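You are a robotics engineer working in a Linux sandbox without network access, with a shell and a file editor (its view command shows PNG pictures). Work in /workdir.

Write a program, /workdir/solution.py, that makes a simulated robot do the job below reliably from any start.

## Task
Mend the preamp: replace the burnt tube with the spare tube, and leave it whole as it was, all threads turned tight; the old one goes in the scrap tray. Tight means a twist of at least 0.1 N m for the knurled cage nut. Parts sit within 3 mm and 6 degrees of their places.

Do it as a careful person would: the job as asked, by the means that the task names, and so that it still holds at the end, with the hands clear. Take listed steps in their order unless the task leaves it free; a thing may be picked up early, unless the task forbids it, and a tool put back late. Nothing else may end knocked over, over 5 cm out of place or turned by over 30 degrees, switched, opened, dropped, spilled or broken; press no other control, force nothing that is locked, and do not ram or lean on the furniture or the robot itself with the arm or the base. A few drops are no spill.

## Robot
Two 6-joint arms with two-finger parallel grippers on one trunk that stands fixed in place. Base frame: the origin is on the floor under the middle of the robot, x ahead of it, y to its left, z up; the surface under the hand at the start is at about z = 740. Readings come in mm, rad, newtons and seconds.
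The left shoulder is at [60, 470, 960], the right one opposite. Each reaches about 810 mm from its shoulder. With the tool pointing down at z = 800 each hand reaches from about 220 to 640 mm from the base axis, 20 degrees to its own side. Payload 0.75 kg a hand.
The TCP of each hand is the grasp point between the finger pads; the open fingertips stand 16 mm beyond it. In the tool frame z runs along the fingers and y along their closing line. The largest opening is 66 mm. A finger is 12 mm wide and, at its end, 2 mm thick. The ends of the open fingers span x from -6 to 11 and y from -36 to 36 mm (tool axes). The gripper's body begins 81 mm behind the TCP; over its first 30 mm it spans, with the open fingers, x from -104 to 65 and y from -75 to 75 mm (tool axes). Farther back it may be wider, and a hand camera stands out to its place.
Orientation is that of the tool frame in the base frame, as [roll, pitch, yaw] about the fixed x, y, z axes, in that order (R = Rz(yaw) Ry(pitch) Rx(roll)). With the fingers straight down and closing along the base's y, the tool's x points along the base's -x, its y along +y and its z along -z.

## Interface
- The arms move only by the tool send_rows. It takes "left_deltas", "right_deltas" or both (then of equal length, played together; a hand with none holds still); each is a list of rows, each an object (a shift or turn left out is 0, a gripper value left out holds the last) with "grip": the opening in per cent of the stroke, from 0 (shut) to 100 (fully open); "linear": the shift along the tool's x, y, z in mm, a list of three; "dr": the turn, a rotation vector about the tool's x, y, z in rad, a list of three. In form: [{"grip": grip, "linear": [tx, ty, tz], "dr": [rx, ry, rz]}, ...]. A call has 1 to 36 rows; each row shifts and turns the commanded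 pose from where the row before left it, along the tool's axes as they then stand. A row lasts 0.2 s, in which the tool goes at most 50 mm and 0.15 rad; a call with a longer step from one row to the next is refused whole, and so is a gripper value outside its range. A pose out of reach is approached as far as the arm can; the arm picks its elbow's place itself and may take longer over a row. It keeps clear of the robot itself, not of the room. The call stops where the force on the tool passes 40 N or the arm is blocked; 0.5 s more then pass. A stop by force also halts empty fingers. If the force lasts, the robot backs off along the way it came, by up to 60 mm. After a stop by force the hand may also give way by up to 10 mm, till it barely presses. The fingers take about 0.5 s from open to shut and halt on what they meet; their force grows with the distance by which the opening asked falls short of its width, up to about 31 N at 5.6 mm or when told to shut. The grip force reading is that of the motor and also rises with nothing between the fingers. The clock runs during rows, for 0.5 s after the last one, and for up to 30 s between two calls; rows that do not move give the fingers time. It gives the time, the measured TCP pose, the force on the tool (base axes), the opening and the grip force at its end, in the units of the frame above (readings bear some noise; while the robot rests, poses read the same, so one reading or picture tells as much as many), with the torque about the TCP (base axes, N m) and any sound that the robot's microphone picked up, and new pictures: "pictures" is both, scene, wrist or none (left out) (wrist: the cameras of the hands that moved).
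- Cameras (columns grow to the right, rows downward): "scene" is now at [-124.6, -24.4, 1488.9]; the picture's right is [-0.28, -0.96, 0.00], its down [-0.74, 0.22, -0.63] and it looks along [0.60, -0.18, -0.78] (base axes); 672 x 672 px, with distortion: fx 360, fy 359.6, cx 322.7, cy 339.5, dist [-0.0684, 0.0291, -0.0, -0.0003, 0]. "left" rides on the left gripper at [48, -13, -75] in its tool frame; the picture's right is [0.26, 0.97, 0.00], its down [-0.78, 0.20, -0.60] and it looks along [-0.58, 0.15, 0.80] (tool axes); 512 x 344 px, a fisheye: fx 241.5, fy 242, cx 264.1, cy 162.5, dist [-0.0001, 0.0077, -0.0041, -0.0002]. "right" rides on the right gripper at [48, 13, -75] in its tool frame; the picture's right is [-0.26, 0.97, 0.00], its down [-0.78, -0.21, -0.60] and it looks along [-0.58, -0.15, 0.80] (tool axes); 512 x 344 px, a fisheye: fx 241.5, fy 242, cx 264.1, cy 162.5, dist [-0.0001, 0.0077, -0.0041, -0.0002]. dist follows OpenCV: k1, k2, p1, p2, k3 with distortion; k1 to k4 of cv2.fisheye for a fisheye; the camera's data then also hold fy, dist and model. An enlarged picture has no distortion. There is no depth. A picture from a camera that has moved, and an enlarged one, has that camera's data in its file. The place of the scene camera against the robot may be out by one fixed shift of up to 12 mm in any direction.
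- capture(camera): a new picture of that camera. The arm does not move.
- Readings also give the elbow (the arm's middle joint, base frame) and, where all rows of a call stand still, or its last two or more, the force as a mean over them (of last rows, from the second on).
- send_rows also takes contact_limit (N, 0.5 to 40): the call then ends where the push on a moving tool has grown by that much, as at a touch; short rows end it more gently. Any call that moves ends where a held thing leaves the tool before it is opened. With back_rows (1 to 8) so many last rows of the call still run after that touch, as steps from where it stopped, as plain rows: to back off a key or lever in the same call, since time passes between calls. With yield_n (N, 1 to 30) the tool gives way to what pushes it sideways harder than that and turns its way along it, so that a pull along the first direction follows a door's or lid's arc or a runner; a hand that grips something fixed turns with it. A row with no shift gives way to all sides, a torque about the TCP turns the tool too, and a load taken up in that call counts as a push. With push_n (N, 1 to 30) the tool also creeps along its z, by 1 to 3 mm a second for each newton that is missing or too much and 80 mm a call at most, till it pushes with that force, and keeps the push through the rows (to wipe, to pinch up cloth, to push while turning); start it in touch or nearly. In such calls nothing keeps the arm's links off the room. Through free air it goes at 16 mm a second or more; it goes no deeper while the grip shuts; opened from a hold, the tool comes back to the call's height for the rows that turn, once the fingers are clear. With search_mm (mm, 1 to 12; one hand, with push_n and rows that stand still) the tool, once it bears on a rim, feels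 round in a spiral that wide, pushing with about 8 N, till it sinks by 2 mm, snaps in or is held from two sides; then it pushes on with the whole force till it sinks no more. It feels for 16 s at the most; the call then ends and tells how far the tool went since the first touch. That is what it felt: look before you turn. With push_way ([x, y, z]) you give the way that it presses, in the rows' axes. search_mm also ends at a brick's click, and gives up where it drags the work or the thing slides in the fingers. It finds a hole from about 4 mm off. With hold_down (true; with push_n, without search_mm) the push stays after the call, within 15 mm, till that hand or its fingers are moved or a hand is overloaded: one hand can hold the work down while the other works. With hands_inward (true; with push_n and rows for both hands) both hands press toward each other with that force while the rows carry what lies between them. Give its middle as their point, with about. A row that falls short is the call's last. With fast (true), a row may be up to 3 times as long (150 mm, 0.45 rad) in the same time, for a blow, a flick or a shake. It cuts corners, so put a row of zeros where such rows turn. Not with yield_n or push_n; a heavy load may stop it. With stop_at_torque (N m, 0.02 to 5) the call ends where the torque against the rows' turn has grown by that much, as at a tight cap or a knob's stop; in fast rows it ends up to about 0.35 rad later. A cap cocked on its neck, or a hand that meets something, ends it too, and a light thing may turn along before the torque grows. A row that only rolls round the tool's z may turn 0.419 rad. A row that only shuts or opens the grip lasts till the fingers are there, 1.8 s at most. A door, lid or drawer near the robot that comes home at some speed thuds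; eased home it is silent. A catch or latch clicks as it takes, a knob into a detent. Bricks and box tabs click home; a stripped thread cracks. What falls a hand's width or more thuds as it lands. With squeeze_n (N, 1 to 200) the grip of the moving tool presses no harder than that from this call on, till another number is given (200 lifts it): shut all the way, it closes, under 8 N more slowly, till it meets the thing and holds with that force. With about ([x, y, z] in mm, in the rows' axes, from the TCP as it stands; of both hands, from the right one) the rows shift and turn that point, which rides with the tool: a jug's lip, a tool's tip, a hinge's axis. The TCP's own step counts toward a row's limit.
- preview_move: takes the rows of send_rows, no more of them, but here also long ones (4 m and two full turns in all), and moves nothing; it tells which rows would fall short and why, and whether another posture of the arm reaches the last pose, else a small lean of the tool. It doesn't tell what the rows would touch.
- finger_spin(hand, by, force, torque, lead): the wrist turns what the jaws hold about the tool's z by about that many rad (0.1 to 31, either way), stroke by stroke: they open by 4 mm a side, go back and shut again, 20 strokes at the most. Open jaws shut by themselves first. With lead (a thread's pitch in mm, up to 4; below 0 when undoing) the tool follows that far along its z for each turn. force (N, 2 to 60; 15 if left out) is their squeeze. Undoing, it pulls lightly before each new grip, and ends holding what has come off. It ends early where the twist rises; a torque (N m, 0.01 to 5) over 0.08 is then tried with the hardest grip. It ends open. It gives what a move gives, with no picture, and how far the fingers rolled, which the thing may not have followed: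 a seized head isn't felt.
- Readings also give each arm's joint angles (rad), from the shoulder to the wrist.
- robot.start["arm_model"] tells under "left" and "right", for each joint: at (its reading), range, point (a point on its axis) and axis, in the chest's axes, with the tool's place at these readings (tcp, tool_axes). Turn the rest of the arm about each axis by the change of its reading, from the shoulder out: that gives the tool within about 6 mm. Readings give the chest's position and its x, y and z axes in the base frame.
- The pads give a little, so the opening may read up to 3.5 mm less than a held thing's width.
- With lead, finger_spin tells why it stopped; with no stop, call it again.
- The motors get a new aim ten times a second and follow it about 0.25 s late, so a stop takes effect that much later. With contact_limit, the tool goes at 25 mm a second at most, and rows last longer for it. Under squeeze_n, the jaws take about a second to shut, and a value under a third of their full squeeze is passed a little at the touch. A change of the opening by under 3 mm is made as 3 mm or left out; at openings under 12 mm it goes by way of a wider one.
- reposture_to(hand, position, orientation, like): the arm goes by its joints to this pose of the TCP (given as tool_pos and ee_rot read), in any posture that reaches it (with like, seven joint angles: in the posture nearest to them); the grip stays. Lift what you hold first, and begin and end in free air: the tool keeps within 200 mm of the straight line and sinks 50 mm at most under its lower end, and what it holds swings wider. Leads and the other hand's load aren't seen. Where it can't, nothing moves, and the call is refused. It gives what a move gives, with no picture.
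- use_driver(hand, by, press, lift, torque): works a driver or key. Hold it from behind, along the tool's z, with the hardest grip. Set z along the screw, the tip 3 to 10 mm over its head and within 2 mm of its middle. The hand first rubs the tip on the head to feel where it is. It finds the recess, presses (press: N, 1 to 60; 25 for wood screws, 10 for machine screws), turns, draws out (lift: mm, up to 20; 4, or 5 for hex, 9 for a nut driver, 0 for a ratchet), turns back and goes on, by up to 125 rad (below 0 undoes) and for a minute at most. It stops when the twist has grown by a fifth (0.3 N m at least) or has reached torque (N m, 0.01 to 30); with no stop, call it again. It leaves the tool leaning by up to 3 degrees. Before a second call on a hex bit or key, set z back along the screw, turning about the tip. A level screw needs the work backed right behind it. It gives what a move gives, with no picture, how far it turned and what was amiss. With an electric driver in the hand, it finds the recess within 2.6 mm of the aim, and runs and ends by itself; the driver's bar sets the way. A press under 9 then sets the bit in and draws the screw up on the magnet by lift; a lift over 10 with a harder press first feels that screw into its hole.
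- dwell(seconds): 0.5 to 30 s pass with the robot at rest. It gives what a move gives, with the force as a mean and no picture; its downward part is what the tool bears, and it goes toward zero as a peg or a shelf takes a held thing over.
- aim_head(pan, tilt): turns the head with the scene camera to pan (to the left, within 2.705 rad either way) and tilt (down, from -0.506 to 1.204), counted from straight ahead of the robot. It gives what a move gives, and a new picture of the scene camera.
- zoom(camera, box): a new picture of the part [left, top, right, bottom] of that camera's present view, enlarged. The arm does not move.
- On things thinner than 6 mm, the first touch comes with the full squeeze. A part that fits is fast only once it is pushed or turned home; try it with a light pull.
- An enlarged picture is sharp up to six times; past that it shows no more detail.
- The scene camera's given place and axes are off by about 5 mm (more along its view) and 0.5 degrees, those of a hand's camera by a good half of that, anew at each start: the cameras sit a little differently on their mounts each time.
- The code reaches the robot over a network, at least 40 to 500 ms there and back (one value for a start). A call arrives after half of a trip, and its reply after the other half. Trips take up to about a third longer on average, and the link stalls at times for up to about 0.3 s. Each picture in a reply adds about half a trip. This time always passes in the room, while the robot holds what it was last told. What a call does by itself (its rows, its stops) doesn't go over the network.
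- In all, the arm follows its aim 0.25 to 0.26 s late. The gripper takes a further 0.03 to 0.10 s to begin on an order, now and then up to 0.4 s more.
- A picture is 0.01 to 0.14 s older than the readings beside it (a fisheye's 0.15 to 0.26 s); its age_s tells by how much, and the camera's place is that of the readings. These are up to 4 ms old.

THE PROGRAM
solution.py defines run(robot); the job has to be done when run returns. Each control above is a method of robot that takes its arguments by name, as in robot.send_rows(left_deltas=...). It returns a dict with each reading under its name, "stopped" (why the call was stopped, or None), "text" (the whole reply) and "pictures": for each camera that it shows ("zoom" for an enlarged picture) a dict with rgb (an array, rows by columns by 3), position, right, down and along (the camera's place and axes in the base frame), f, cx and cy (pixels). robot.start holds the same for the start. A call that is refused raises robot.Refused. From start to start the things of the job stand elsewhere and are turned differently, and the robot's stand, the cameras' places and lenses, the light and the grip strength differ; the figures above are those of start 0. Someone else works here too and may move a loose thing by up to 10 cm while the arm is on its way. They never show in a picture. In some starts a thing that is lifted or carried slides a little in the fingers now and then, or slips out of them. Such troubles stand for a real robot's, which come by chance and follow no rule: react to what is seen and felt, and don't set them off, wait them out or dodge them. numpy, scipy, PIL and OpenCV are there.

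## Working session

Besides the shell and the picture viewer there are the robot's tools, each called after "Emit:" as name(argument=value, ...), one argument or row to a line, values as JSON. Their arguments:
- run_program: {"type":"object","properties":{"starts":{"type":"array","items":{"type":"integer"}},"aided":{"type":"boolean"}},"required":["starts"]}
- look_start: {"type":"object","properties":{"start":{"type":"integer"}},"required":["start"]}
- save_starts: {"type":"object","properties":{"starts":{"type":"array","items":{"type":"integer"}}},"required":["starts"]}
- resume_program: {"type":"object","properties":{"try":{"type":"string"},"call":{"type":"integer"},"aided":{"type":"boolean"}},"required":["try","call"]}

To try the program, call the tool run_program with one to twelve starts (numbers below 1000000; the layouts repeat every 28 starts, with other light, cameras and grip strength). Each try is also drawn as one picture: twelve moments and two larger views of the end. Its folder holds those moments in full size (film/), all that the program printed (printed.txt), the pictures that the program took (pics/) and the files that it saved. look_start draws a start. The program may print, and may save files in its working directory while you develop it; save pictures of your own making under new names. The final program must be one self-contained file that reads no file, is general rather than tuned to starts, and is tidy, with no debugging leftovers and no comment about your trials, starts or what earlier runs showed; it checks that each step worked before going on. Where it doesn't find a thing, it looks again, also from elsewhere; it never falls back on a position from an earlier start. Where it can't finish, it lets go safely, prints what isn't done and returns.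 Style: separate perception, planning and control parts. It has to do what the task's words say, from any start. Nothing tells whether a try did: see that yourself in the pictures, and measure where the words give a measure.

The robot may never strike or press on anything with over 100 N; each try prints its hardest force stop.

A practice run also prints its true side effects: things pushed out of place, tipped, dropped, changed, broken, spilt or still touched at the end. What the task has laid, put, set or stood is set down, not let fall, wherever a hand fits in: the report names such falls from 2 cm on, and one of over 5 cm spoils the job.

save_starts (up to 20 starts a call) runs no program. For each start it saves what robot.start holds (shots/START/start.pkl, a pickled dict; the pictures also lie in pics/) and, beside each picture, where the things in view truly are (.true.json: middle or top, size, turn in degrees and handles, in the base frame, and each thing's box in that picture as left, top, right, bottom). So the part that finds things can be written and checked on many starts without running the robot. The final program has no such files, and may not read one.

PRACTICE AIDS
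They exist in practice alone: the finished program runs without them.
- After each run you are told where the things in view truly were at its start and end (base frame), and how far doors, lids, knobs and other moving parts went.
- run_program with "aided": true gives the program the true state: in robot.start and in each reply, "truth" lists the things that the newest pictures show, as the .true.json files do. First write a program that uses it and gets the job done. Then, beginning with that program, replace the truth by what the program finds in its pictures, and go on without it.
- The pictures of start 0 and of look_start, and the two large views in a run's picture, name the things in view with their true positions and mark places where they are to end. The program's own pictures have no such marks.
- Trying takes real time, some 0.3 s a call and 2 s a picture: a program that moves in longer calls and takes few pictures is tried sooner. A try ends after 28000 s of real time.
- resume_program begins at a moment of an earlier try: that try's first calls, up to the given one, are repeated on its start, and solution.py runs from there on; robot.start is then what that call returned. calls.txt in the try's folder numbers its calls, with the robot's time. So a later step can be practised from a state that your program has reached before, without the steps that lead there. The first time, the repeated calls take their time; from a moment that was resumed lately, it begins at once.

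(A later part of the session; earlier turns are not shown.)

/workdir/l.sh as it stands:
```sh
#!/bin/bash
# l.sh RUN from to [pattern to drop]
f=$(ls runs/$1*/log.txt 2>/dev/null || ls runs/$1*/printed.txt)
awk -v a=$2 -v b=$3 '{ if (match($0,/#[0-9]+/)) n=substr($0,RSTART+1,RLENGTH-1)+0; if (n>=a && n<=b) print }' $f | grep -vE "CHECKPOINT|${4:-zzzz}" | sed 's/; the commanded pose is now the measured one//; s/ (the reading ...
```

```bash
cd /workdir && cat src/e_bench.py src/bd_fallen.py
```

```text
# ======================================================================
# Perception: what is known of the bench, and the looks that keep it true
# ======================================================================

LIKELY = 0.82


class Bench:
    def __init__(self, link, hands):
        self.link, self.hands = link, hands
        self.preamp = Preamp("preamp")
        self.tubes = [Tube("tube", pose((0, y, TUBE_FOOT)), self.preamp) for y in SOCKET_YS]
        self.bar = Bar("clamp bar", pose(Z * BAR_FOOT), self.preamp)
        self.cage = Cage("cage", pose(Z * CAGE_FOOT), self.preamp)
        self.nuts = [Nut(name, pose((0, y, NUT_FOOT)), self.preamp)
                     for name, y in (("right nut", -POST_Y), ("left nut", POST_Y))]
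        self.spare, self.tray, self.stand = Tube("spare tube"), Tray("scrap tray"), Stand("tube stand")
        self.leaflet, self.trunk = Leaflet("leaflet"), Trunk("trunk", np.eye(4))
        self.movable = [self.tray, self.stand, self.cage, self.bar, *self.nuts, *self.tubes, self.spare]
        self.scene_fix, self.wide, self.free = np.eye(4), None, FreeTable()

    def things(self, *without):
        """All things whose place is known."""
        return [thing for thing in (self.preamp, self.leaflet, self.trunk, *self.movable)
                if thing.known and thing not in without]

    def obstacles(self, *without):
        return [thing for thing in self.things(*without) if thing.bearer not in self.hands]

    def bodies(self, *without):
        return [thing.body for thing in self.things(*without)]

    def assembly(self):
        return [self.preamp, *(thing for thing in self.movable if thing.bearer is self.preamp and not thing.askew)]

    def arms(self):
        return [body for hand in self.hands for body in hand.outline()]

    def covers(self, *without):
        """What may hide a thing on the table from the scene camera."""
        tall = [thing for thing in self.things(*without) if thing.corners[:, 2].max() > TABLE + 45]
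        return [(thing.bulk, thing.frame) for thing in tall] + self.arms()

    def scene_view(self, points=None):
        box = None if points is None else self.wide.box_round(points, 10, 112)
        if box is None:
            view = self.wide = View(self.link.call("capture", camera="scene")["pictures"]["scene"])
        else:
            view = View(self.link.call("zoom", camera="scene", box=box)["pictures"]["zoom"])
        view.frame = self.scene_fix @ view.frame
        return view

    def find_preamp(self):
        """Finds the preamp with the scene camera; its known size also tells that camera's height and tilt."""
        preamp, before, closed = self.preamp, self.preamp.place, self.cage.bearer is self.preamp
        arms = self.arms()
        shades = Shades(self.scene_view(), arms)
        for score, spot in shades.matches(preamp.closed_marks if closed else preamp.marks, BENCH, angles(60), cell=4):
            if score < 0.7:
                break
            preamp.lay(spot)
            view, parts = self.scene_view(preamp.corners), self.assembly()
            bodies, others = [part.body for part in parts], arms + [part.body for part in self.movable if part.askew]
            start = search_picture(view, bodies, others, preamp.middle, 30, (-0.03, 0, 0.03), stride=3)
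            fit = fit_edges(view, bodies, others, preamp.middle, (15, 15, 8, 0.009, 0.009, 0.06), (16, 10, 6, 4, 3), start=start)
            if fit.holds(0.33, 100):
                seen = fit.motion @ preamp.frame
                preamp.lay(seen)
                self.scene_fix = preamp.frame @ inv(seen) @ self.scene_fix
                return True
        preamp.place = before
        return False

    def find_leaflet(self):
        shades = Shades(self.scene_view(), self.covers(self.leaflet))
        behind = square(self.preamp.frame @ pose(X * 230), 170)
        yaws = yaw_of(self.preamp.frame) + np.arange(-36, 37, 4) * DEG
        self.leaflet.lay(shades.matches(self.leaflet.marks, behind, yaws, cell=4, count=1)[0][1])

    def survey(self):
        """Checks with the scene camera that what lies on the table is still there, and looks for what is not."""
        shades = Shades(self.scene_view(), self.covers())
        for thing in self.movable:
            if thing.bearer is not None or thing.fallen:
                continue
            shades.cover(self.covers(thing))
            if thing.place is not None:
                yaws = yaw_of(thing.spot) + np.array([-6, 0, 6]) * DEG
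                if (shades.share_seen(thing.marks, thing.spot) < 0.85
                        or shades.matches(thing.marks, square(thing.spot, 9), yaws, count=1)[0][0] > LIKELY):
                    continue
            self.search(thing, shades, BENCH, self.scene_view)
        shades.cover(self.covers())
        self.free.update(shades, np.vstack([thing.corners for thing in self.obstacles(self.trunk, self.leaflet)]))

    def over_seat(self, part):
        """Tells whether a lost part was last known over its seat."""
        return norm((part.last - self.preamp.frame @ part.seat)[:2, 3]) < 60

    def sighting(self, view, part, covers):
        things = self.things(part)
        alike = [(other.bulk, other.frame) for other in things if part.topples and other.shade == part.shade]
        return Sighting(view, [*covers, *alike], [other.body for other in things])

    def hints(self, part):
        """Points of the table where the scene camera shows something of a part's colour."""
        shades = Shades(self.scene_view(), [(other.bulk, other.frame) for other in self.things(part)] + self.arms())
        return [spot[:3, 3] for score, spot in shades.matches(part.marks, BENCH, yaws_of(part), count=2) if score > 0.72]

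    def find_fallen(self, part, sightings, point):
        """Works out from several pictures how a fallen part lies round a point; tells whether they show it."""
        seat = self.preamp.frame @ part.seat
        guesses = colour_guesses(part, sightings, point) if part.topples else seat_guesses(part, seat)
        frame = pose_of_fallen(part, guesses, sightings)
        if frame is None:
            return False
        frame = right_way_up(part, frame)
        part.bearer, part.fallen, part.doubt = self.preamp, False, 3.0
        part.put(at_rest(part, frame))
        level = part.frame[2, 2] > np.cos(4 * DEG)
        if isinstance(part, Nut) and level and norm((part.place - part.seat)[:3, 3]) < 5:
            part.place = shifted(part.seat, Z * THREAD)
        elif level and part.frame[2, 3] < TABLE + 2:
            part.lay(part.frame)
        else:
            part.askew, part.on_edge = True, isinstance(part, Bar) and part.frame[2, 0] > 0.7
        return True

    def locate_askew(self, hand, part):
        """Measures with the hand's camera how a part lies askew; tells whether it may still be there."""
        self.bearings(hand)
        sighting = self.sighting(hand.close_view(part.corners), part, [hand.fingers(2.5)])
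        frame, (fit,) = fit_loose(part, part.frame, [sighting], np.r_[2, 2, 1, np.full(3, part.play / 3)])
        part.put(at_rest(part, frame))
        return fit.holds(0.35) or fit.count < 16

    def scan(self, hand, thing, point):
        """Looks for a thing round a point of the table with a hand's camera."""
        covers = [(other.bulk, other.frame) for other in self.things(thing) if other.middle[2] > TABLE + 40]
        return self.search(thing, Shades(hand.view(), [*covers, hand.fingers(3)]), square(pose(point), 220), hand.close_view)

    def search(self, thing, shades, area, close_view):
        """Lays the thing where the picture shows its marks and a close view best bears out its edges."""
        before, others = thing.place, self.things(thing)
        last, best = thing.last if before is None else before, (0.0, None)
        tall = [(other.bulk, other.frame) for other in others if other.middle[2] > TABLE + 40]
        for score, spot in shades.matches(thing.marks, area, yaws_of(thing), count=4):
            taken = any(type(other) is type(thing) and norm(other.middle[:2] - spot[:2, 3]) < 18 for other in others)
            if score < LIKELY - 0.1 or taken or best[0] > 0.45:
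                continue
            thing.lay(spot)
            view = close_view(thing.corners)
            close = Shades(view, tall, shades.table)
            spot = close.matches(thing.marks, square(spot, 14), yaws_of(thing, 6 * DEG), cell=2, count=1)[0][1]
            spots = spun(spot, (0, np.pi) if isinstance(thing, Tube) else (0,))
            support, score = lay_by_picture(thing, spots, close, [other.body for other in others])
            if support > np.interp(score, (0.55, 0.62, 0.78), (1, 0.65, 0.4)) and support * score > best[0]:
                best = support * score, thing.spot
        if best[1] is None:
            thing.place = before
            return False
        reversed_ = thing.period == np.pi and last is not None and last[:3, 0] @ best[1][:3, 0] < 0
        thing.lay(best[1] @ flat(0 * Z, np.pi * reversed_))
        thing.doubt = 5.0
        return True

    def bearings(self, hand, view=None):
        """Lets the hand find itself against the preamp; tells whether it did."""
        parts = self.assembly()
        pivot = carry(self.preamp.frame, Z * 90)
        others = self.bodies(*parts)
        motion = hand.register(view or hand.view(), [part.body for part in parts], others, pivot, (self.preamp.doubt, 10))
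        if motion is not None:
            self.preamp.lay(motion @ self.preamp.frame)
            self.preamp.doubt = 0.2
        return motion is not None

    def locate(self, hand, thing):
        """Measures with the hand's camera where a thing on the table lies; tells whether it is there."""
        view, before, others = hand.close_view(thing.corners), thing.place, self.bodies(thing)
        shades = Shades(view, [hand.fingers(3)])
        if thing.doubt > 2:
            yaws = yaw_of(thing.spot) + (np.arange(-16, 17, 4) * DEG if thing.period else np.zeros(1))
            marked = shades.matches(thing.marks, square(thing.spot, 24), yaws, cell=2, count=1)
            lay_by_picture(thing, (thing.spot, marked[0][1]), shades, [*others, hand.fingers(2.5)])
            thing.doubt = 8.0
        support = np.interp(shades.score(thing.marks, thing.spot), (0.5, 0.75), (0.6 if thing.doubt > 2 else 0.45, 0.25))
        motion = hand.register(view, [thing.body], others, thing.middle, [thing.doubt], 16, 0, support)
        if motion is None:
            thing.place = before
            return False
        thing.lay(motion @ thing.spot)
        thing.doubt = 1.0
        return True

    def measure_hold(self, hand):
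        """Measures how the held thing sits in the fingers, also after a long slide; tells whether the picture showed it."""
        thing, axes = hand.held, np.kron(np.eye(2), hand.frame[:3, :3])
        view = hand.view() if isinstance(thing, (Bar, Cage)) else hand.close_view(thing.corners)
        others, pivot = [*self.bodies(thing), hand.fingers(1.5)], carry(hand.frame, PAD)

        def fitted(slide, x=0.0, z=0.0, pitch=0.0):
            spread = np.array([slide, 0.4, slide, 0.02, 0.03 * slide, 0.015])
            start = twist_pose(axes @ (x, 0, z, 0, pitch, 0), pivot)
            return fit_edges(view, [thing.body], others, pivot, axes @ np.diag(spread ** 2) @ axes.T, (14, 10, 6, 4, 3), start=start)

        fit = fitted(thing.doubt)
        if not fit.holds(0.62, 16):
            starts = itertools.product((-7, 0, 7), (0, 6), (-0.2, 0, 0.2))
            slid = max((fitted(7, *start) for start in starts), key=lambda fit: fit.merit)
            fit = slid if slid.merit > 1.25 * fit.merit and slid.holds(0.55, 16) else fit
        if fit.holds(0.45, 16):
            thing.put(fit.motion @ thing.frame)
            thing.doubt = 0.7
        return fit.holds(0.45, 16)

    def measure_seat(self, hand, part):
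        """How far (mm, rad) a part that has been let go is from its place on the preamp; None where it does not show."""
        view, rest = hand.view(), [thing for thing in self.assembly() if thing is not part]
        others = [*self.bodies(*self.assembly()), hand.fingers(2.5)]
        pivot = carry(self.preamp.frame, Z * 90)
        motion = hand.register(view, [thing.body for thing in rest], [*others, (part.bulk, part.frame)], pivot, [self.preamp.doubt])
        if motion is not None:
            self.preamp.lay(motion @ self.preamp.frame)
        others += [thing.body for thing in rest]
        fit = fit_edges(view, [part.body], others, part.middle, (1.5, 1.5, 4, 0.03, 0.03, 0.02), (14, 10, 6, 4, 3))
        return fit.twist if fit.holds(0.45, 16) else None

    def burnt_tube(self):
        """The tube whose dome has gone milky, or None where the picture leaves a doubt."""
        view = self.scene_view(np.vstack([tube.corners for tube in self.tubes]))
        mottles = [mottle(view, tube) for tube in self.tubes]
        least, second = np.sort(mottles)[:2]
        return self.tubes[int(np.argmin(mottles))] if least < 0.6 * second else None


# ======================================================================
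# Perception: a part that has fallen and may lie in any way
# ======================================================================

FALL_RANGE, VOXEL = 170.0, 4.0


class Sighting(Shades):
    """A picture with the bodies that are known to stand in it; covers spoil all that is in line with them."""

    def __init__(self, view, covers, bodies):
        super().__init__(view, covers)
        self.others = [*covers, *bodies]
        depth = np.minimum(cast(view.eye, self.rays, bodies)[0], 5000).reshape(self.pixels.shape[:2])
        self.depth = cv2.resize(depth.astype(np.float32), (view.width, view.height), interpolation=cv2.INTER_NEAREST)

    def in_front(self, shade, points):
        """The shade where the points show, and one half where they are hidden."""
        depth = self.view.sample(self.view.project(points), self.depth)
        return np.where(np.linalg.norm(points - self.view.eye, axis=-1) < depth, self.at(shade, points), 0.5)


def colour_guesses(part, sightings, point, count=3):
    """Poses of a nut or the bar round a point, where all pictures show its colour."""
    lines = [np.arange(low, high, VOXEL) for low, high in (*square(pose(point), FALL_RANGE), (TABLE + 3, TABLE + 175))]
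    grid = np.stack(np.meshgrid(*lines, indexing="ij"), -1)
    columns = grid.reshape(-1, len(lines[2]), 3)
    scores = np.prod([sighting.in_front(part.shade, columns) for sighting in sightings], axis=0).reshape(grid.shape[:3])
    half, random = part.extent.high[1] - 3, np.random.default_rng(0)
    first, second = random.choice(grid.reshape(-1, 3)[np.argsort(-scores, axis=None)[:1500]], (2, 40000))
    axes = unit(second - first + random.normal(0, 1, first.shape))
    middles = first + axes * random.uniform(-half, half, (len(first), 1))
    cores = middles[:, None] + np.linspace(-half, half, 15)[:, None] * axes[:, None]
    merits = map_coordinates(scores, np.moveaxis((cores - grid[0, 0, 0]) / VOXEL, -1, 0), order=1).mean(1)
    frames = []
    for _ in range(count):
        middle, axis = middles[merits.argmax()], axes[merits.argmax()]
        if isinstance(part, Nut):
            turns = [rot(Z * yaw) @ rot(Y * tilt) for yaw in angles(8) for tilt in (0.6, np.pi / 2)] + [np.eye(3)]
        else:
            level = unit(np.cross(axis, Z))
            turns = [np.c_[level, axis, np.cross(level, axis)] @ rot(Y * tilt) for tilt in np.linspace(-1, 1, 5) * np.pi / 2]
        frames += [pose(middle, turn) @ pose(-part.centre) for turn in turns]
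        merits[np.linalg.norm(middles - middle, axis=1) < 14] = 0
    return frames


def seat_guesses(part, seat):
    """Poses in which the cage or a tube may have come to rest on its seat or over it."""
    if isinstance(part, Cage):
        return [twist_pose(np.r_[Z * lift, seat[:3, :3] @ (pitch, roll, 0)], carry(seat, CAGE_TOP * Z)) @ seat
                for lift in (0, 10, 22) for pitch in (-0.08, 0, 0.08) for roll in (-0.12, 0, 0.12)]
    leaning = [rot(Z * yaw) @ rot(Y * tilt) for yaw in angles(10) for tilt in (0.25, 0.5)]
    return [seat @ pose(4 * Z, turn) for turn in (np.eye(3), *leaning)]


def fit_loose(part, frame, sightings, spread):
    """The pose near frame that suits the pictures, taken in turn, and how it lies on each."""
    doubt, fits = np.diag(np.square(spread)), []
    for sighting in sightings:
        doubt = doubt + np.diag([1.0, 1, 1, 0, 0, 0])
        fits.append(fit_edges(sighting.view, [(part.solids, frame)], sighting.others, carry(frame, part.centre), doubt, (10, 6, 4, 3)))
        if fits[-1].holds(0.3):
            frame, doubt = fits[-1].motion @ frame, fits[-1].covariance
    return frame, fits


def pose_of_fallen(part, guesses, sightings):
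    """The pose that the pictures bear out best, or None where fewer than two of them do."""
    spread = np.r_[3, 3, 3, np.full(3, part.play)]
    for keep in (4, 1):
        found = sorted((fit_loose(part, frame, sightings, spread) for frame in guesses),
                       key=lambda each: -sum(fit.merit * fit.support for fit in each[1]))[:keep]
        guesses = [frame for frame, _ in found]
    frame, fits = found[0]
    return frame if sum(fit.holds(0.55, 20) for fit in fits) >= 2 else None


def at_rest(part, frame):
    """A nut's or the bar's pose, trued to lie flat or on its side, and on a surface, where it nearly does."""
    if not part.topples:
        return frame
    axis = frame[:3, 2]
    hinge = frame[:3, 1] if isinstance(part, Bar) else unit(np.cross(Z, axis))
    slant = wrap(np.arctan2(np.cross(Z, axis) @ hinge, axis[2]), np.pi / 2)
    if abs(slant) < 14 * DEG:
        frame = frame @ part.turned(-slant * hinge @ frame[:3, :3])
    levels = TABLE + np.array([0, DECK, NUT_FOOT if isinstance(part, Nut) else 0])
    gap = min(levels - carry(frame, part.surface)[:, 2].min(), key=abs)
    return shifted(frame, Z * gap * (abs(gap) < 8))


def right_way_up(part, frame):
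    """Of the poses in which a nut or the bar looks alike, one with its top up (on edge: its x axis), turned as it last was."""
    if not part.topples:
        return frame
    up = 0 if isinstance(part, Bar) and abs(frame[2, 0]) > 0.7 else 2
    return max((frame @ part.turned(np.pi * axis) for axis in (0 * Z, X, Y, Z)),
               key=lambda each: 2 * np.sign(each[2, up]) + each[:3, 1] @ part.last[:3, 1])
```

```bash
cd /workdir && cat src/cc_plan.py; W=170 ./l.sh 040_start58 392 700 'wind|register' | head -60
```

```text
# ======================================================================
# Planning: clearance, grasps, places and routes
# ======================================================================

PAD = np.array([2.5, 0, 8.0])


def balls(points, radius):
    return np.c_[points, np.full(len(points), radius)]


HAND_BALLS = np.vstack([
    balls(lattice((-20, 12), (-68, 68), (-84, -96), 14), 13),
    balls(lattice((28, 56), (-17, 17), (-80, -85), 14), 13),
    balls(lattice((-94, -74), (-17, 17), -102, 14), 14),
    balls(lattice((-110, -40), (-17, 17), (-118, -132), 18), 15),
    balls(lattice(0, 0, (-135, -200), 22), 48)])


def finger_balls(opening):
    """Points on both fingers, for the clearance test."""
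    sections = [(15, -1.1, 8.4, 2.4), (7, -4, 10, 6), (-2, -7, 11.7, 10), (-12, -11, 13.6, 14.7), (-24, -15, 16, 20),
                (-38, -21, 29, 28), (-50, -28, 29, 29), (-68, -28, 22, 29)]
    points = [lattice((low, high), side * (opening / 2 + np.array([0, outer])), z, 12)
              for side in (-1, 1) for z, low, high, outer in sections]
    return balls(np.vstack(points), 1.5)


def clearances(arm, postures, spheres, obstacles):
    """The least gap between the obstacles and the arm with these spheres on its tool, for each posture."""
    elbows, wrists, frames = arm.model.skeletons(postures)
    parts = np.linspace(0.1, 1, 7)[None, :, None]
    points = np.concatenate([spheres[:, :3] @ frames[:, :3, :3].transpose(0, 2, 1) + frames[:, None, :3, 3],
                             wrists[:, None] + parts * (elbows - wrists)[:, None]], 1)
    radii = np.r_[spheres[:, 3], np.full(parts.size, 42.0)]
    gaps = points[..., 2] - radii - TABLE + 4
    for thing in obstacles:
        local = carry(inv(thing.frame), points)
        near = thing.extent.distance(local) - radii < 60
        if near.any():
            closest = np.min([solid.distance(local[near]) for solid in thing.bulk], axis=0)
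            gaps[near] = np.minimum(gaps[near], closest - np.broadcast_to(radii, near.shape)[near])
    return gaps.min(1)


def crowding(arm, low, high, opening, obstacles):
    """How near the open hand comes to things between each pair of postures; infinite where it would touch."""
    postures = np.vstack([low, (low + high) / 2])
    tips, body = (clearances(arm, postures, spheres, obstacles).reshape(2, -1).min(0)
                  for spheres in (finger_balls(opening), HAND_BALLS))
    return np.where(np.minimum(tips, body) < 0, np.inf, 2 * ramp(tips, 5, 0) + 2 * ramp(body, 20, 0))


def strain(arm, postures):
    """How awkward each posture is; infinite where the arm cannot work in it."""
    limits = arm.kinematics.limits
    room = np.minimum(postures - limits[:, 0], limits[:, 1] - postures)
    cost = 1.5 * ramp(postures[:, 2], 1.15, ELBOW_EASY) ** 2 + ramp(room, 0.5, 0.1).sum(1)
    cost += 0.25 * postures[:, 3] ** 2 + 0.02 * postures[:, 5] ** 2 + 2 * ramp(postures[:, 4], 0.7, 0.3) ** 2
    cost += 2 * ramp(postures[:, 2], 2.1, 2.7)
    usable = (postures[:, 2] > ELBOW_EASY) & (room.min(1) > 0.12) & (postures[:, 4] > 0.3) & (np.abs(postures[:, 3]) < 2.2)
    return np.where(usable, cost, np.inf)


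class Options:
    """Poses that a thing could be taken from or put in, each with a cost.

    rise is the straight way over them; fitting asks for a grasp with which a part can be fitted to the preamp.
    """

    def __init__(self, frames, costs=0.0, rise=45.0, fitting=False):
        self.frames = np.array(frames).reshape(-1, 4, 4)
        self.costs, self.rise, self.fitting = np.broadcast_to(costs, len(self.frames)), rise, fitting

    def strains(self, arm, grasp):
        """The arm's postures at the poses and over them with this grasp, and how awkward each pair is."""
        low, high = (arm.model.postures(shifted(self.frames @ grasp, Z * height)) for height in (1.5, self.rise))
        return low, high, np.where(np.abs(low - high).max(1) > 1.5, np.inf, np.maximum(strain(arm, low), strain(arm, high)))

    def best(self, arm, grasp, opening, obstacles, limit=np.inf):
        """The least cost at which the arm serves one of the poses with this grasp, and that pose."""
        if not len(self.frames):
            return np.inf, None
        low, high, costs = self.strains(arm, grasp)
        costs = costs + self.costs
        order, best = np.argsort(costs), (limit, None)
        for first in range(0, min(len(order), 400), 16):
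            batch = order[first:first + 16]
            batch = batch[costs[batch] < best[0]]
            if not len(batch):
                break
            totals = costs[batch] + crowding(arm, low[batch], high[batch], opening, obstacles)
            if totals.min() < best[0]:
                best = totals.min(), self.frames[batch[totals.argmin()]]
        return (np.inf, None) if best[1] is None else best


def pad_grasp(height, yaw, pitch, short=0.0):
    """A tool pose in a thing's frame with the pads on its upright axis."""
    return upright(Z * height, yaw, pitch) @ pose(-PAD - Z * short)


def grasps_of(thing, fitting):
    """Tool poses in the thing's frame, each with a cost; those that are not for fitting serve to get at it anywhere."""
    if isinstance(thing, Tube):
        return [(pad_grasp(height, 0, pitch * DEG, short), (abs(pitch) / 70) ** 2 + short / 2)
                for pitch in range(-100, 101, 10) for height, short in ((53, 0), (46, 0), (46, 3))]
    if isinstance(thing, Nut):
        leaning = [(pad_grasp(7, 0, side * pitch * DEG, short), 2 + pitch / 60 + short)
                   for pitch in (15, 30, 45, 60, 72) for side in (-1, 1) for short in (2.5, 4)]
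        return [(upright(Z * 16, 0) @ pose(-0.5 * X), 0.0), *([] if fitting else leaning)]
    top = CAGE_TOP + 9.5 if isinstance(thing, Cage) else 10.0 if thing.on_edge else 9.0
    face = pose(thing.centre, rot(Y * np.pi / 2)) if thing.on_edge else np.eye(4)
    alongs = (0,) if fitting or isinstance(thing, Cage) else (0, -45, 45, -85, 85)
    return [(pose(Y * along) @ face @ pad_grasp(top, yaw * DEG, pitch * DEG), ((pitch - 18) / 25) ** 2 + abs(along) / 12)
            for along in alongs for yaw in (-90, 90) for pitch in (-20, -10, 0, 10, 20, 30, 40)]


def spun(frame, turns):
    return [frame @ flat(0 * Z, turn) for turn in turns]


def likenesses(thing, frame, rise=45.0, fitting=False):
    """The poses in which the thing is just as it is at frame; a round one is best taken where the fingers close level."""
    if isinstance(thing, (Bar, Cage)):
        return Options([frame], 0.0, rise, fitting)
    frames = spun(frame, np.arctan2(frame[2, 1], frame[2, 0]) + angles(32))
    if isinstance(thing, Nut) and frame[2, 2] < 0.5:
        frames += [each @ thing.turned(Y * np.pi) for each in frames]
    slopes = np.abs(np.array(frames)[:, 2, 1])
    return Options(np.array(frames)[slopes < 0.45], 6 * slopes[slopes < 0.45], rise, fitting)


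def tray_places(tray):
    """The tube in the tray, lying or with its tip still raised."""
    frames, costs = [], []
    for tilt in np.array([2, 12, 22, 32]) * DEG:
        lowest = max(9 * np.cos(tilt), 14.5 * np.cos(tilt) - 11.5 * np.sin(tilt))
        lying = pose((-38.5, 0, TRAY_FLOOR + lowest), rot(Y * (np.pi / 2 - tilt)))
        for turn in np.array([0, -15, 15, -30, 30]) * DEG:
            for yaw in (turn, turn + np.pi):
                frames += spun(tray.frame @ flat(0 * Z, yaw) @ lying, (0, np.pi))
                costs += [8 * tilt ** 2 + 2 * turn ** 2] * 2
    return Options(frames, costs)


def parking_places(thing, free, others, near):
    """Spots on the bare table, the better the more room they leave round the other things."""
    spots = lattice((230, 620), (-400, 760), TABLE, 30)
    spots = spots[free.distance(spots) > 30]
    outline = carry(thing.rest, thing.surface)
    height = outline[:, 2].max()
    outline = outline[ConvexHull(outline[:, :2]).vertices] * [1, 1, 0]
    outline = np.vstack([outline + part * (np.roll(outline, 1, 0) - outline) for part in (0, 0.25, 0.5, 0.75)])
    frames, costs = [], []
    for yaw in angles(12):
        points = spots[:, None] + carry(flat(8 * Z, yaw), outline)
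        room = free.distance(points).min(1)
        cost = 6 * ramp(room, 55, 15) ** 2 + np.linalg.norm(spots[:, :2] - near[:2], axis=1) / 400
        for other in others:
            gap = other.extent.distance(carry(inv(other.frame), points)).min(1)
            cost += 4 * ramp(gap, other.berth + 1.4 * height, 20) ** 2
            room = np.minimum(room, gap - 10)
        for spot, spot_cost in zip(spots[room > 15], cost[room > 15]):
            variants = spun(flat(spot, yaw) @ thing.rest, (0, np.pi) if isinstance(thing, Tube) else (0,))
            frames += variants
            costs += [spot_cost] * len(variants)
    return Options(frames, costs)


def with_topples(thing, places):
    """The places, and the best of them again with the thing tilted so that it will drop flat there."""
    best, frames, costs = np.argsort(places.costs)[:400], [places.frames], [places.costs]
    for tilt in thing.topples:
        tilted = thing.turned(Y * tilt)
        frames.append(places.frames[best] @ shifted(tilted, -Z * carry(tilted, thing.surface)[:, 2].min()))
        costs.append(places.costs[best] + 3 + 3 * abs(tilt))
    return Options(np.vstack(frames), np.concatenate(costs))


def mount_poses(hand, free, obstacles):
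    """Tool poses at which the hand's camera sees its fingertips against bare table, the best first."""
    poses = np.array([upright(point, yaw, 25 * DEG) for point in lattice((260, 520), (-360, 560), TABLE + 130, 40)
                      for yaw in angles(8)])
    postures = hand.model.postures(poses)
    eyes = np.array([carry(frame, hand.mount[:3, 3]) for frame in poses])
    sights = poses[:, :3, 3] + 10 * poses[:, :3, 2] - eyes
    room = free.distance(eyes + sights * (TABLE - eyes[:, 2:]) / sights[:, 2:])
    costs = strain(hand, postures) + 6 * ramp(room, 130, 30) + np.abs(postures - hand.joints).sum(1) / 6
    order = np.argsort(costs)[:60]
    gaps = clearances(hand, postures[order], np.vstack([HAND_BALLS, finger_balls(66)]), obstacles)
    return poses[order[(gaps > 55) & np.isfinite(costs[order])]]


def lookout(hands, point, obstacles):
    """The hand and the tool pose from which its camera best sees round a point, or None."""
    best = (np.inf, None)
    turns = np.array([upright(0 * Z, yaw, pitch * DEG) for yaw in angles(8) for pitch in (-25, 0, 25)])
    for hand in hands:
        poses = shifted(turns, point) @ pose(-hand.mount[:3, 3] - 320 * unit((-0.25, 0, 1)))
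        postures = hand.model.postures(poses)
        slant = 1 + poses[:, 2, :3] @ unit((-0.25, 0, 1))
        costs = strain(hand, postures) + 12 * slant + np.abs(postures - hand.joints).sum(1) / 12
        costs[clearances(hand, postures, np.vstack([HAND_BALLS, finger_balls(66)]), obstacles) < 35] = np.inf
        if costs.min() < best[0]:
            best = costs.min(), (hand, poses[costs.argmin()])
    return best[1]


class Carry:
    """One pick and place: the thing is taken as if turned by turn, with the tool at grasp in that frame."""

    def __init__(self, cost, hand, turn, grasp, goal):
        self.cost, self.hand, self.turn, self.grasp, self.goal = cost, hand, turn, grasp, goal


def plan_carry(hands, thing, goals, obstacles):
    """The cheapest way to take the thing and put it at one of the goals, or None."""
    best, starts = None, likenesses(thing, thing.frame, thing.rise if thing.bearer else 45.0)
    for hand in hands:
        for grasp, cost in grasps_of(thing, goals.fitting):
            limit = (best.cost if best else np.inf) - cost
            taking, start = starts.best(hand, grasp, thing.opening, obstacles, limit)
            if start is not None:
                putting, goal = goals.best(hand, grasp, thing.opening, obstacles, limit - taking)
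                if goal is not None:
                    best = Carry(cost + taking + putting, hand, inv(thing.frame) @ start, grasp, goal)
    return best


def relay_places(hands, thing, places, goals, obstacles):
    """The places, each dearer by what it costs to carry the thing on from there to one of the goals."""
    onward = np.full(len(places.frames), np.inf)
    for hand, (grasp, cost) in itertools.product(hands, grasps_of(thing, goals.fitting)):
        cost += goals.best(hand, grasp, thing.opening, obstacles)[0]
        if np.isfinite(cost):
            low, high, costs = places.strains(hand, grasp)
            costs += cost + 6 * ramp(-(places.frames @ grasp)[:, 2, 2], 0.75, 0.55)
            chosen = np.argsort(places.costs + 2 * costs)[:60]
            chosen = chosen[costs[chosen] < onward[chosen]]
            if len(chosen):
                costs[chosen] += crowding(hand, low[chosen], high[chosen], thing.opening, obstacles)
                onward[chosen] = np.minimum(onward[chosen], costs[chosen])
    if isinstance(thing, Tube):
        onward = np.repeat(onward.reshape(-1, 2).min(1), 2)
    usable = np.isfinite(onward)
    return Options(places.frames[usable], (places.costs + 2 * onward)[usable])


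def plan_route(arm, goal, obstacles, pace):
    """Postures that take the tool straight up, across in joint space, and straight down to goal."""
    spheres = np.vstack([HAND_BALLS, finger_balls(arm.opening)])
    if arm.held:
        spheres = np.vstack([spheres, balls(carry(arm.held.place, arm.held.surface), 0)])
    end = arm.solve(goal)
    if end is None:
        raise Setback(f"the {arm.side} hand cannot reach {goal[:3, 3].round()}")
    legs = []
    for posture in (arm.joints, end):
        frame, ladder = arm.model.tool(posture), {0: [posture]}
        for height in (45, 100, 170, 250):
            try:
                ladder[height] = [posture, *arm.line([shifted(frame, Z * height)], min(pace, 22), posture)]
            except Setback:
                break
        legs.append(ladder)
    best = (-np.inf, None)
    for up, down in sorted(itertools.product(*legs), key=sum):
        across = arm.arc(legs[0][up][-1], legs[1][down][-1], pace)
        gap = clearances(arm, np.array([legs[0][up][-1], *across]), spheres, obstacles).min()
        if gap > best[0] + 2:
            best = gap, legs[0][up][1:] + across + legs[1][down][-2::-1]
        if gap > 22:
            break
    if best[0] < 2:
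        raise Setback(f"the {arm.side} hand has no free way to {goal[:3, 3].round()}")
    return best[1]
 #403 t660 roll 5.60 -> 2.79 open 28.9 T 0.01 pos [460.72 -20.4 896.28]
 #406 t663 settle [ 0. -0.4 0.2] [-0.2 0.4 -0.2]
 #407 t664 clasp open 18.1 sq 31.9 [right nut: est-true [-0.5 -0.3 -1. ] tilt 0.0/178 yaw -0.2/65.0 true [457.0, -28.0, 882.0]]
 #435 t704 roll 5.40 -> 2.79 open 29.2 T -0.04 pos [460.38 -19.91 896.54]
 #438 t707 settle [0.1 0.3 0.3] [-0.1 0.1 0.2]
 #439 t708 clasp open 18.9 sq 31.9 [right nut: est-true [-1.8 -0.1 -1. ] tilt 0.0/177 yaw -0.2/113.0 true [458.0, -28.0, 882.0]]
 #467 t748 roll 5.41 -> 2.79 open 28.9 T -0.00 pos [460.81 -19.83 897.28]
 #470 t751 settle [-0.4 0.1 0.2] [-0. 0.1 -0.1]
 #471 t752 clasp open 18.1 sq 32.2 [right nut: est-true [-0.6 -0.2 -4. ] tilt 0.0/178 yaw -0.2/167.0 true [457.0, -28.0, 885.0]]
Traceback (most recent call last):
 File "/workdir/devrun.py", line 125, in go
 if body: body(robot,w)
 ~~~~^^^^^^^^^
 File "solution.py", line 6, in body
 w.fasten(nut); tshow('knurled cage nut')
 ~~~~~~~~^^^^^
 File "/workdir/devrun.py", line 105, in h
 return g(w,*a)
 File "/workdir/src/g_job.py", line 84, in fasten
 self.tighten(nut)
 ~~~~~~~~~~~~^^^^^
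 File "/workdir/src/f_job.py", line 432, in tighten
 raise Setback(f"the {nut.name} does not come tight")
dev.Setback: the right nut does not come tight
```

```bash
cd /workdir && cat src/d_hand.py; ls runs | tr '\n' ' '
```

```text
# ======================================================================
# Control: one arm with its gripper and camera
# ======================================================================

STROKE = 66.0
STIFFNESS = np.array([110.0, 120.0, 220.0, 42.0, 60.0, 14.0])
SELF_STEERING = {"push_n", "yield_n"}
STRETCH = np.array([0, -0.5, 1, 0, -0.5, 0])
ROLL = np.eye(6)[5]


class Link:
    """The line to the robot; it hands each reply's readings to both hands."""

    def __init__(self, robot):
        self.robot, self.reply, self.hands, self.moving, self.sounds = robot, robot.start, [], False, ""

    def call(self, control, **arguments):
        """Pictures are older than the readings beside them, so the arms come to rest before one is taken."""
        if self.moving and control in ("capture", "zoom"):
            self.call("dwell", seconds=0.5)
        self.moving = control in ("send_rows", "aim_head")
        try:
            reply = getattr(self.robot, control)(**arguments)
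        except self.robot.Refused as refusal:
            raise Setback(f"the robot refused {control}: {refusal}") from refusal
        if "left_tool_pos" in reply:
            self.reply = reply
            self.sounds += "".join(line for line in reply["text"].splitlines() if line.startswith("heard"))
            for hand in self.hands:
                hand.read(reply)
        return reply


class Arm:
    """Moves one soft arm. Each motor's aim is led ahead of its joint by what friction and load take."""

    def __init__(self, link, side):
        self.link, self.side, self.sign = link, side, 1 if side == "left" else -1
        start = link.reply
        chest = pose(start["chest position"], from_axes(start["chest axes"]))
        self.kinematics = Kinematics(link.robot.start["arm_model"][side], chest)
        self.model = ArmModel(self.kinematics)
        self.joints, self.held = None, None
        self.read(start)
        self.aim = self.felt_aim()
        link.hands.append(self)

    def read(self, reply):
        turn = Rotation.from_euler("xyz", reply[self.side + "_ee_rot"]).as_matrix()
        told = pose(reply[self.side + "_tool_pos"], turn)
        joints = np.array(reply[self.side + "_joint angles"], float)[JOINTS]
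        scale = np.array([6, 6, 6, 900, 900, 900.0])
        slope = self.kinematics.jacobian(joints) * scale[:, None]
        miss = twist_between(self.kinematics.forward(joints), told) * scale
        joints += np.linalg.solve(slope.T @ slope + 1500.0 ** 2 * np.eye(6), slope.T @ miss)
        if self.joints is not None:
            self.model.moved(norm((joints - self.joints) * [500, 500, 330, 200, 200, 100]))
        self.joints = joints
        self.opening = float(reply[self.side + "_grip_width"])
        self.squeeze = float(reply[self.side + "_grip_force"])
        self.force = np.array(reply[self.side + "_wrist_force"], float)
        self.torque = np.array(reply[self.side + "_ft_torque"], float)

    @property
    def frame(self):
        return self.model.tool(self.joints)

    @property
    def position(self):
        return self.frame[:3, 3]

    def miss(self, goal):
        return twist_between(self.frame, goal)

    def band(self, joints):
        """The leads at which each joint just moves backwards and forwards, with what the hand holds."""
        return self.friction(joints) + (self.lead_for(joints, self.held.weight * Z) if self.held else 0)

    def friction(self, joints):
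        points = self.kinematics.chain(joints)[1]
        reach = norm((points[4] - points[1])[:2])
        return np.array([[-3.5, -14 - 0.062 * reach, -12.5, -2.5, -5.5, -4], [2.5, -2.5, 2.5, 3.5, 3.5, 4]]) / 1000

    def felt_aim(self):
        """The motors' aim as their torques tell it."""
        _, points, axes = self.kinematics.chain(self.joints)
        torques = np.r_[(np.cross(points[4] - points[:3], self.force) * axes[:3]).sum(1) / 1000,
                        axes[3:] @ self.torque]
        return self.joints + self.friction(self.joints).mean(0) - (torques - [0, 0.7, 0.2, 0, 0, 0]) / STIFFNESS

    def within_reach(self, goal, elbow=ELBOW_LEAST):
        """The goal, leaned about the grasp point as far as is needed to keep the elbow bent."""
        shoulder, span = self.model.span(elbow)
        for _ in range(6):
            arm = carry(goal, -HAND_LENGTH * Z) - shoulder
            axis = np.cross(goal[:3, 2], unit(arm))
            if norm(arm) < span + 0.01 or norm(axis) < 0.2:
                break
            goal = twist_pose(np.r_[0, 0, 0, axis * (norm(arm) - span) / HAND_LENGTH / (axis @ axis)], goal[:3, 3]) @ goal
        return goal

    def solve(self, goal):
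        """Motor angles that truly put the tool at goal, or None."""
        joints = self.model.joints_for(self.within_reach(goal))
        if joints is None:
            return None
        joints[5] = wrap(joints[5])
        limits = self.kinematics.limits
        return joints if ((joints > limits[:, 0] + 0.04) & (joints < limits[:, 1] - 0.04)).all() else None

    def rows(self, aims):
        """Rows through the aims, split where a step is too long for one."""
        rows, before = [], self.aim
        for aim in aims:
            step = twist_between(self.kinematics.forward(before), self.kinematics.forward(aim))
            only_rolls = np.abs(aim - before)[:5].max() < 1e-9
            count = int(max(norm(step[:3]) / 46, norm(step[3:]) / (0.41 if only_rolls else 0.143))) + 1
            frames = [self.kinematics.forward(before + (aim - before) * part / count) for part in range(count + 1)]
            for first, second in zip(frames, frames[1:]):
                step = inv(first) @ second
                row = {"linear": step[:3, 3].tolist(), "dr": rotvec(step[:3, :3]).tolist()}
                rows.append({"dr": [0.0, 0.0, row["dr"][2]]} if only_rolls else row)
            before = aim
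        return rows

    def send(self, rows, aim=None, **options):
        """Plays rows that end at aim; tells whether all of them ran."""
        whole = True
        for first in range(0, len(rows), 36):
            reply = self.link.call("send_rows", **{self.side + "_deltas": rows[first:first + 36]}, **options)
            if reply["stopped"] or "out of reach" in reply["text"]:
                whole = False
                break
        if not whole or SELF_STEERING & set(options):
            self.aim = self.felt_aim()
        elif aim is not None:
            self.aim = aim
        if self.held and not self.feels(self.held):
            self.held.lose(fallen=True)
            name, self.held = self.held.name, None
            raise Setback(f"the {name} has slipped out of the fingers")
        return whole

    def feels(self, thing):
        return self.opening > thing.width - 5

    def drive(self, aims, rest=0, **options):
        return self.send(self.rows(aims) + [{}] * rest, aims[-1], **options)

    def lead_for(self, joints, force):
        """The further lead that makes the tool push with force."""
        return self.kinematics.jacobian(joints)[:3].T @ force / 1000 / STIFFNESS

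    def follow(self, postures, push=None, rest=0, **options):
        """Takes the joints through the postures; with push (N) the tool is expected to touch something."""
        start, band = self.joints, self.band(self.joints)
        lead, before, aims = np.clip(self.aim - start, *band), start, []
        for joints in postures:
            way, band = joints - before, self.band(joints)
            lead = lead + np.clip(np.where(way > 0, band[1], band[0]) - lead, -30 * abs(way), 30 * abs(way))
            aims.append(joints + lead + (0 if push is None else self.lead_for(joints, push)))
            before = joints
        whole = self.drive(aims, rest, **options)
        if whole and push is None:
            self.forgive_stretch()
            arrived = (np.abs(self.joints - start) > 0.004) & (np.abs(lead - band).min(0) < 0.001)
            self.aim = self.aim + np.where(arrived, 0.5, 0) * (self.joints + lead - self.aim)
            self.aim = np.clip(self.aim, self.joints + band[0] - 0.012, self.joints + band[1] + 0.012)
        return whole

    def forgive_stretch(self):
        """The robot solves a nearly stretched arm loosely; the elbow shows by how much."""
        lead, band = (self.aim - self.joints)[2], self.band(self.joints)[:, 2]
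        self.aim = self.aim - STRETCH * (lead - np.clip(lead, *band))

    def line(self, goals, pace, start=None):
        """Postures along straight lines through the goals, at most pace mm apart."""
        postures = [self.joints if start is None else start]
        frame = self.model.tool(postures[0])
        for goal in goals:
            twist = twist_between(frame, goal)
            count = int(max(norm(twist[:3]) / pace, norm(twist[3:]) / min(0.12, pace / 150))) + 1
            for part in (np.arange(count) + 1) / count:
                joints = self.solve(twist_pose(twist * part, frame[:3, 3]) @ frame)
                if joints is None or np.abs(joints - postures[-1]).max() > 1.0:
                    raise Setback(f"the {self.side} hand cannot reach {goal[:3, 3].round()}")
                postures.append(joints)
            frame = goal
        return postures[1:]

    def glide(self, *goals, pace=20.0, **options):
        return self.follow(self.line(goals, pace), **options)

    def arc(self, start, end, pace):
        """Postures along a straight line in joint space."""
        frames = self.kinematics.skeletons(np.linspace(start, end, 13))[2]
        steps = np.array([twist_between(before, after) for before, after in zip(frames, frames[1:])])
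        length = np.linalg.norm(steps[:, :3], axis=1).max() / pace
        turn = np.linalg.norm(steps[:, 3:], axis=1).max() / min(0.125, pace / 240)
        return list(np.linspace(start, end, int(12 * max(length, turn)) + 2)[1:])

    def press(self, force, rest=1, steps=2):
        """Pushes with about this force (N) beyond the friction; tells how far the tool gave way along it."""
        start, band = self.position, self.band(self.joints)
        lead = self.lead_for(self.joints, force)
        slack = band.mean(0) + np.clip(8 * lead, *(band - band.mean(0)))
        self.drive([self.joints + slack + lead * (i + 1) / steps for i in range(steps)], rest)
        return float((self.position - start) @ unit(force))

    def feel_in(self):
        """Lets the held thing, which bears on a rim, feel round for the hole under a light push."""
        self.send([{}] * 3, push_n=3, search_mm=5, push_way=(-self.frame[2, :3]).tolist())

    def relax(self, *then, **options):
        """Aims at the middle of each joint's friction, where the arm neither pushes nor creeps, then plays rows."""
        aim = self.joints + self.band(self.joints).mean(0)
        return self.send(self.rows([aim]) + list(then), aim, **options)

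    def correction(self, goal, point, tolerances):
        """What is amiss, and the step of the fewest and finest joints that mends it (None when all is well)."""
        across, height, tilt = tolerances
        weights = across / np.array([across, across, height, tilt, tilt, tilt])
        here, goal = carry(self.frame, point), self.within_reach(goal)
        miss = np.r_[carry(goal, point) - here, self.miss(goal)[3:]] * weights
        slope = self.kinematics.jacobian(self.joints)
        slope[:3] += np.cross(slope[3:].T, here - self.position).T
        slope *= weights[:, None]
        choices = [[3, 4, 5], [0, 3, 4, 5], [0, 1, 3, 4, 5], [0, 2, 3, 4, 5], [0, 1, 2, 3, 4, 5]]
        stretched = self.joints[2] < ELBOW_LEAST - 0.08 and norm(miss[3:]) < 3 * across
        if max(norm(miss[:2]), abs(miss[2]), 0 if stretched else norm(miss[3:])) < across:
            return miss / weights, None
        for used in choices[:3] if stretched else choices:
            step = np.zeros(6)
            step[used] = np.linalg.solve(slope[:, used].T @ slope[:, used] + 9 * np.eye(len(used)),
                                         slope[:, used].T @ miss)
            if norm(miss - slope @ step) < 0.7 * across:
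                break
        return miss / weights, step

    def settle(self, goal, point=0 * Z, across=0.5, height=1.2, tilt=0.012, tries=7):
        """Brings a point of the tool to where goal has it; the last millimetres are the wrist's."""
        for attempt in range(tries + 1):
            lenience = 1 if attempt < tries - 1 else 3
            miss, step = self.correction(goal, point, (across, height * lenience, tilt * lenience))
            if step is None or attempt == tries:
                return miss
            start, band = self.joints, self.band(self.joints)
            moving = np.abs(step) > 0.0008
            lead = np.where(moving, np.where(step > 0, band[1], band[0]), band.mean(0))
            if self.drive([start + step * moving + lead], rest=1):
                self.forgive_stretch()
                self.aim = self.aim + np.where(moving, 0.6, 0) * np.clip(self.joints + lead - self.aim, -0.012, 0.012)

    @property
    def wrist(self):
        """The last joint's angle, counted anticlockwise as seen from behind the hand."""
        return self.sign * self.joints[5]

    def roll(self, angle, pace=0.41, first=(), push=0 * Z, **options):
        """Turns the last joint alone, all others relaxed but for the push; first are rows to play before."""
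        relaxed = self.joints + self.band(self.joints).mean(0) + self.lead_for(self.joints, push)
        count = int(abs(angle) / pace) + 1
        aims = [relaxed + ROLL * self.sign * angle * i / count for i in range(count + 1)]
        rows = self.rows(aims)
        return self.send(rows[:1] + list(first) + rows[1:], aims[-1], **options)

    def wind(self, angle):
        """Turns the last joint on by a small angle; tells the twist (N m) that it then meets."""
        self.drive([self.aim + ROLL * self.sign * angle], rest=2)
        return float(np.sign(angle) * self.torque @ self.kinematics.forward(self.joints)[:3, 2])


def grip_row(opening):
    return {"grip": float(np.clip(100 * opening / STROKE, 0, 100))}


class Hand(Arm):
    """An arm with its fingers and its camera."""

    def __init__(self, link, side):
        super().__init__(link, side)
        picture = link.call("capture", camera=side)["pictures"][side]
        self.lens = View(picture)
        self.mount = inv(self.kinematics.forward(self.joints)) @ self.lens.frame

    def grip(self, opening, rest=0, **options):
        return self.send([grip_row(opening)] + [{}] * rest, **options)

    def fingers(self, margin=1.5):
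        return finger_solids(self.opening, margin=margin), self.frame

    def view(self, box=None, finest=np.inf):
        if box is None:
            view = View(self.link.call("capture", camera=self.side)["pictures"][self.side])
        else:
            view = View(self.link.call("zoom", camera=self.side, box=list(box))["pictures"]["zoom"], finest)
        view.frame = self.frame @ self.mount
        return view

    def close_view(self, points):
        """An enlarged picture of these points, or the plain one where they fill most of it."""
        self.lens.frame = self.frame @ self.mount
        return self.view(self.lens.box_round(points, 24, 110), 4 * norm(points.mean(0) - self.lens.eye))

    def find_mount(self, openings=(66, 24)):
        """Measures where the camera sits against the fingertips."""
        views = []
        for opening in openings:
            self.grip(opening, rest=1)
            views.append((self.view((150, 50, 380, 204)), self.opening))
        spread, supports = np.array([2.5, 2.5, 2.5, 0.005, 0.005, 0.005]), []
        doubt, pivot = np.diag(spread ** 2), self.mount[:3, 3].copy()
        for view, opening in views:
            view.frame = self.mount
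            bodies = [(finger_solids(opening, BLACK), np.eye(4))]
            start = None if supports else search_picture(view, bodies, [], 12 * Z, 36)
            fit = fit_edges(view, bodies, [], pivot, doubt, (24, 14, 8, 5, 3), start=start)
            supports.append(fit.support)
            if fit.holds(0.6):
                self.mount, doubt = inv(fit.motion) @ self.mount, fit.covariance
        return min(supports) >= 0.6

    def register(self, view, landmarks, others, pivot, slacks, least=40, widest=54, support=0.45):
        """Corrects the arm's model by where the landmarks show in its camera's view.

        slacks are how far they may have moved on the table (mm), tried in turn till they fit well. The
        result is their share of the correction, or None where the picture does not show them.
        """
        slope, arm_doubt = self.model.doubt(self.joints, pivot)
        others, best = [*others, self.fingers(2.5)], None
        for slack in slacks:
            own = np.diag(np.square([slack, slack, 0, 0, 0, min(slack / 50, 0.15)]))
            doubt = arm_doubt + own
            blur = view.focal[0] * np.sqrt(np.trace(doubt[:3, :3])) / norm(pivot - view.eye)
            rolls = (-0.07, -0.035, 0, 0.035, 0.07) if doubt[5, 5] > 0.02 ** 2 else (0,)
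            start = search_picture(view, landmarks, others, pivot, min(widest, 3 * blur), rolls) if min(widest, blur) > 5 else None
            fit = fit_edges(view, landmarks, others, pivot, doubt, (12, 8, 5, 3), start=start)
            if best is None or fit.merit > 1.12 * best[0].merit:
                best = fit, own, doubt
            if fit.holds(0.6, least):
                break
        fit, own, doubt = best
        if not fit.holds(support, least):
            return None
        self.model.learn(slope, doubt, -fit.twist, fit.covariance)
        view.frame = self.frame @ self.mount
        return twist_pose(own @ np.linalg.solve(doubt, fit.twist), pivot)

    def outline(self):
        """Rough solids of the whole arm, for what it hides from the scene camera."""
        (elbow,), (wrist,), _ = self.model.skeletons(self.joints[None])
        bodies = [([Box((-35, 35), (-65, 65), (-80, 20), UNKNOWN), Box((-40, 70), (-85, 85), (-110, -65), UNKNOWN),
                    Box((-125, 45), (-45, 45), (-235, -88), UNKNOWN)], self.frame)]
        for start, end in ((self.kinematics.shoulder, elbow), (elbow, wrist)):
            turn = Rotation.align_vectors([unit(end - start)], [Z])[0].as_matrix()
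            bodies.append(([Cylinder(0, 0, 55, (-40, norm(end - start) + 30), UNKNOWN)], pose(start, turn)))
        return bodies
002_start1 003_start1 004_start1 005_start1 006_start1 007_start0 007_start1 007_start7 008_start1 009_start1 010_start2 011_start2 012_start1 013_start1 014_start1 015_start2 016_start2 017_start2 018_start2 019_start2 020_start2 021_start2 022_start2 023_start2 024_start2 025_start2 026_start2 027_start2 028_start2 029_start2 030_start0 031_start3 031_start4 032_start3 033_start0 033_start1 033_start2 033_start5 033_start6 033_start7 034_start10 034_start11 034_start12 034_start13 034_start28 034_start29 034_start30 034_start31 034_start33 034_start34 034_start8 034_start9 035_start0 035_start11 035_start2 035_start35 035_start37 035_start38 035_start39 035_start40 035_start41 035_start8 036_start8 037_start2 038_start56 038_start57 038_start58 038_start59 038_start60 038_start61 038_start62 038_start63 038_start64 038_start65 038_start66 038_start67 039_start58 040_start58 
```

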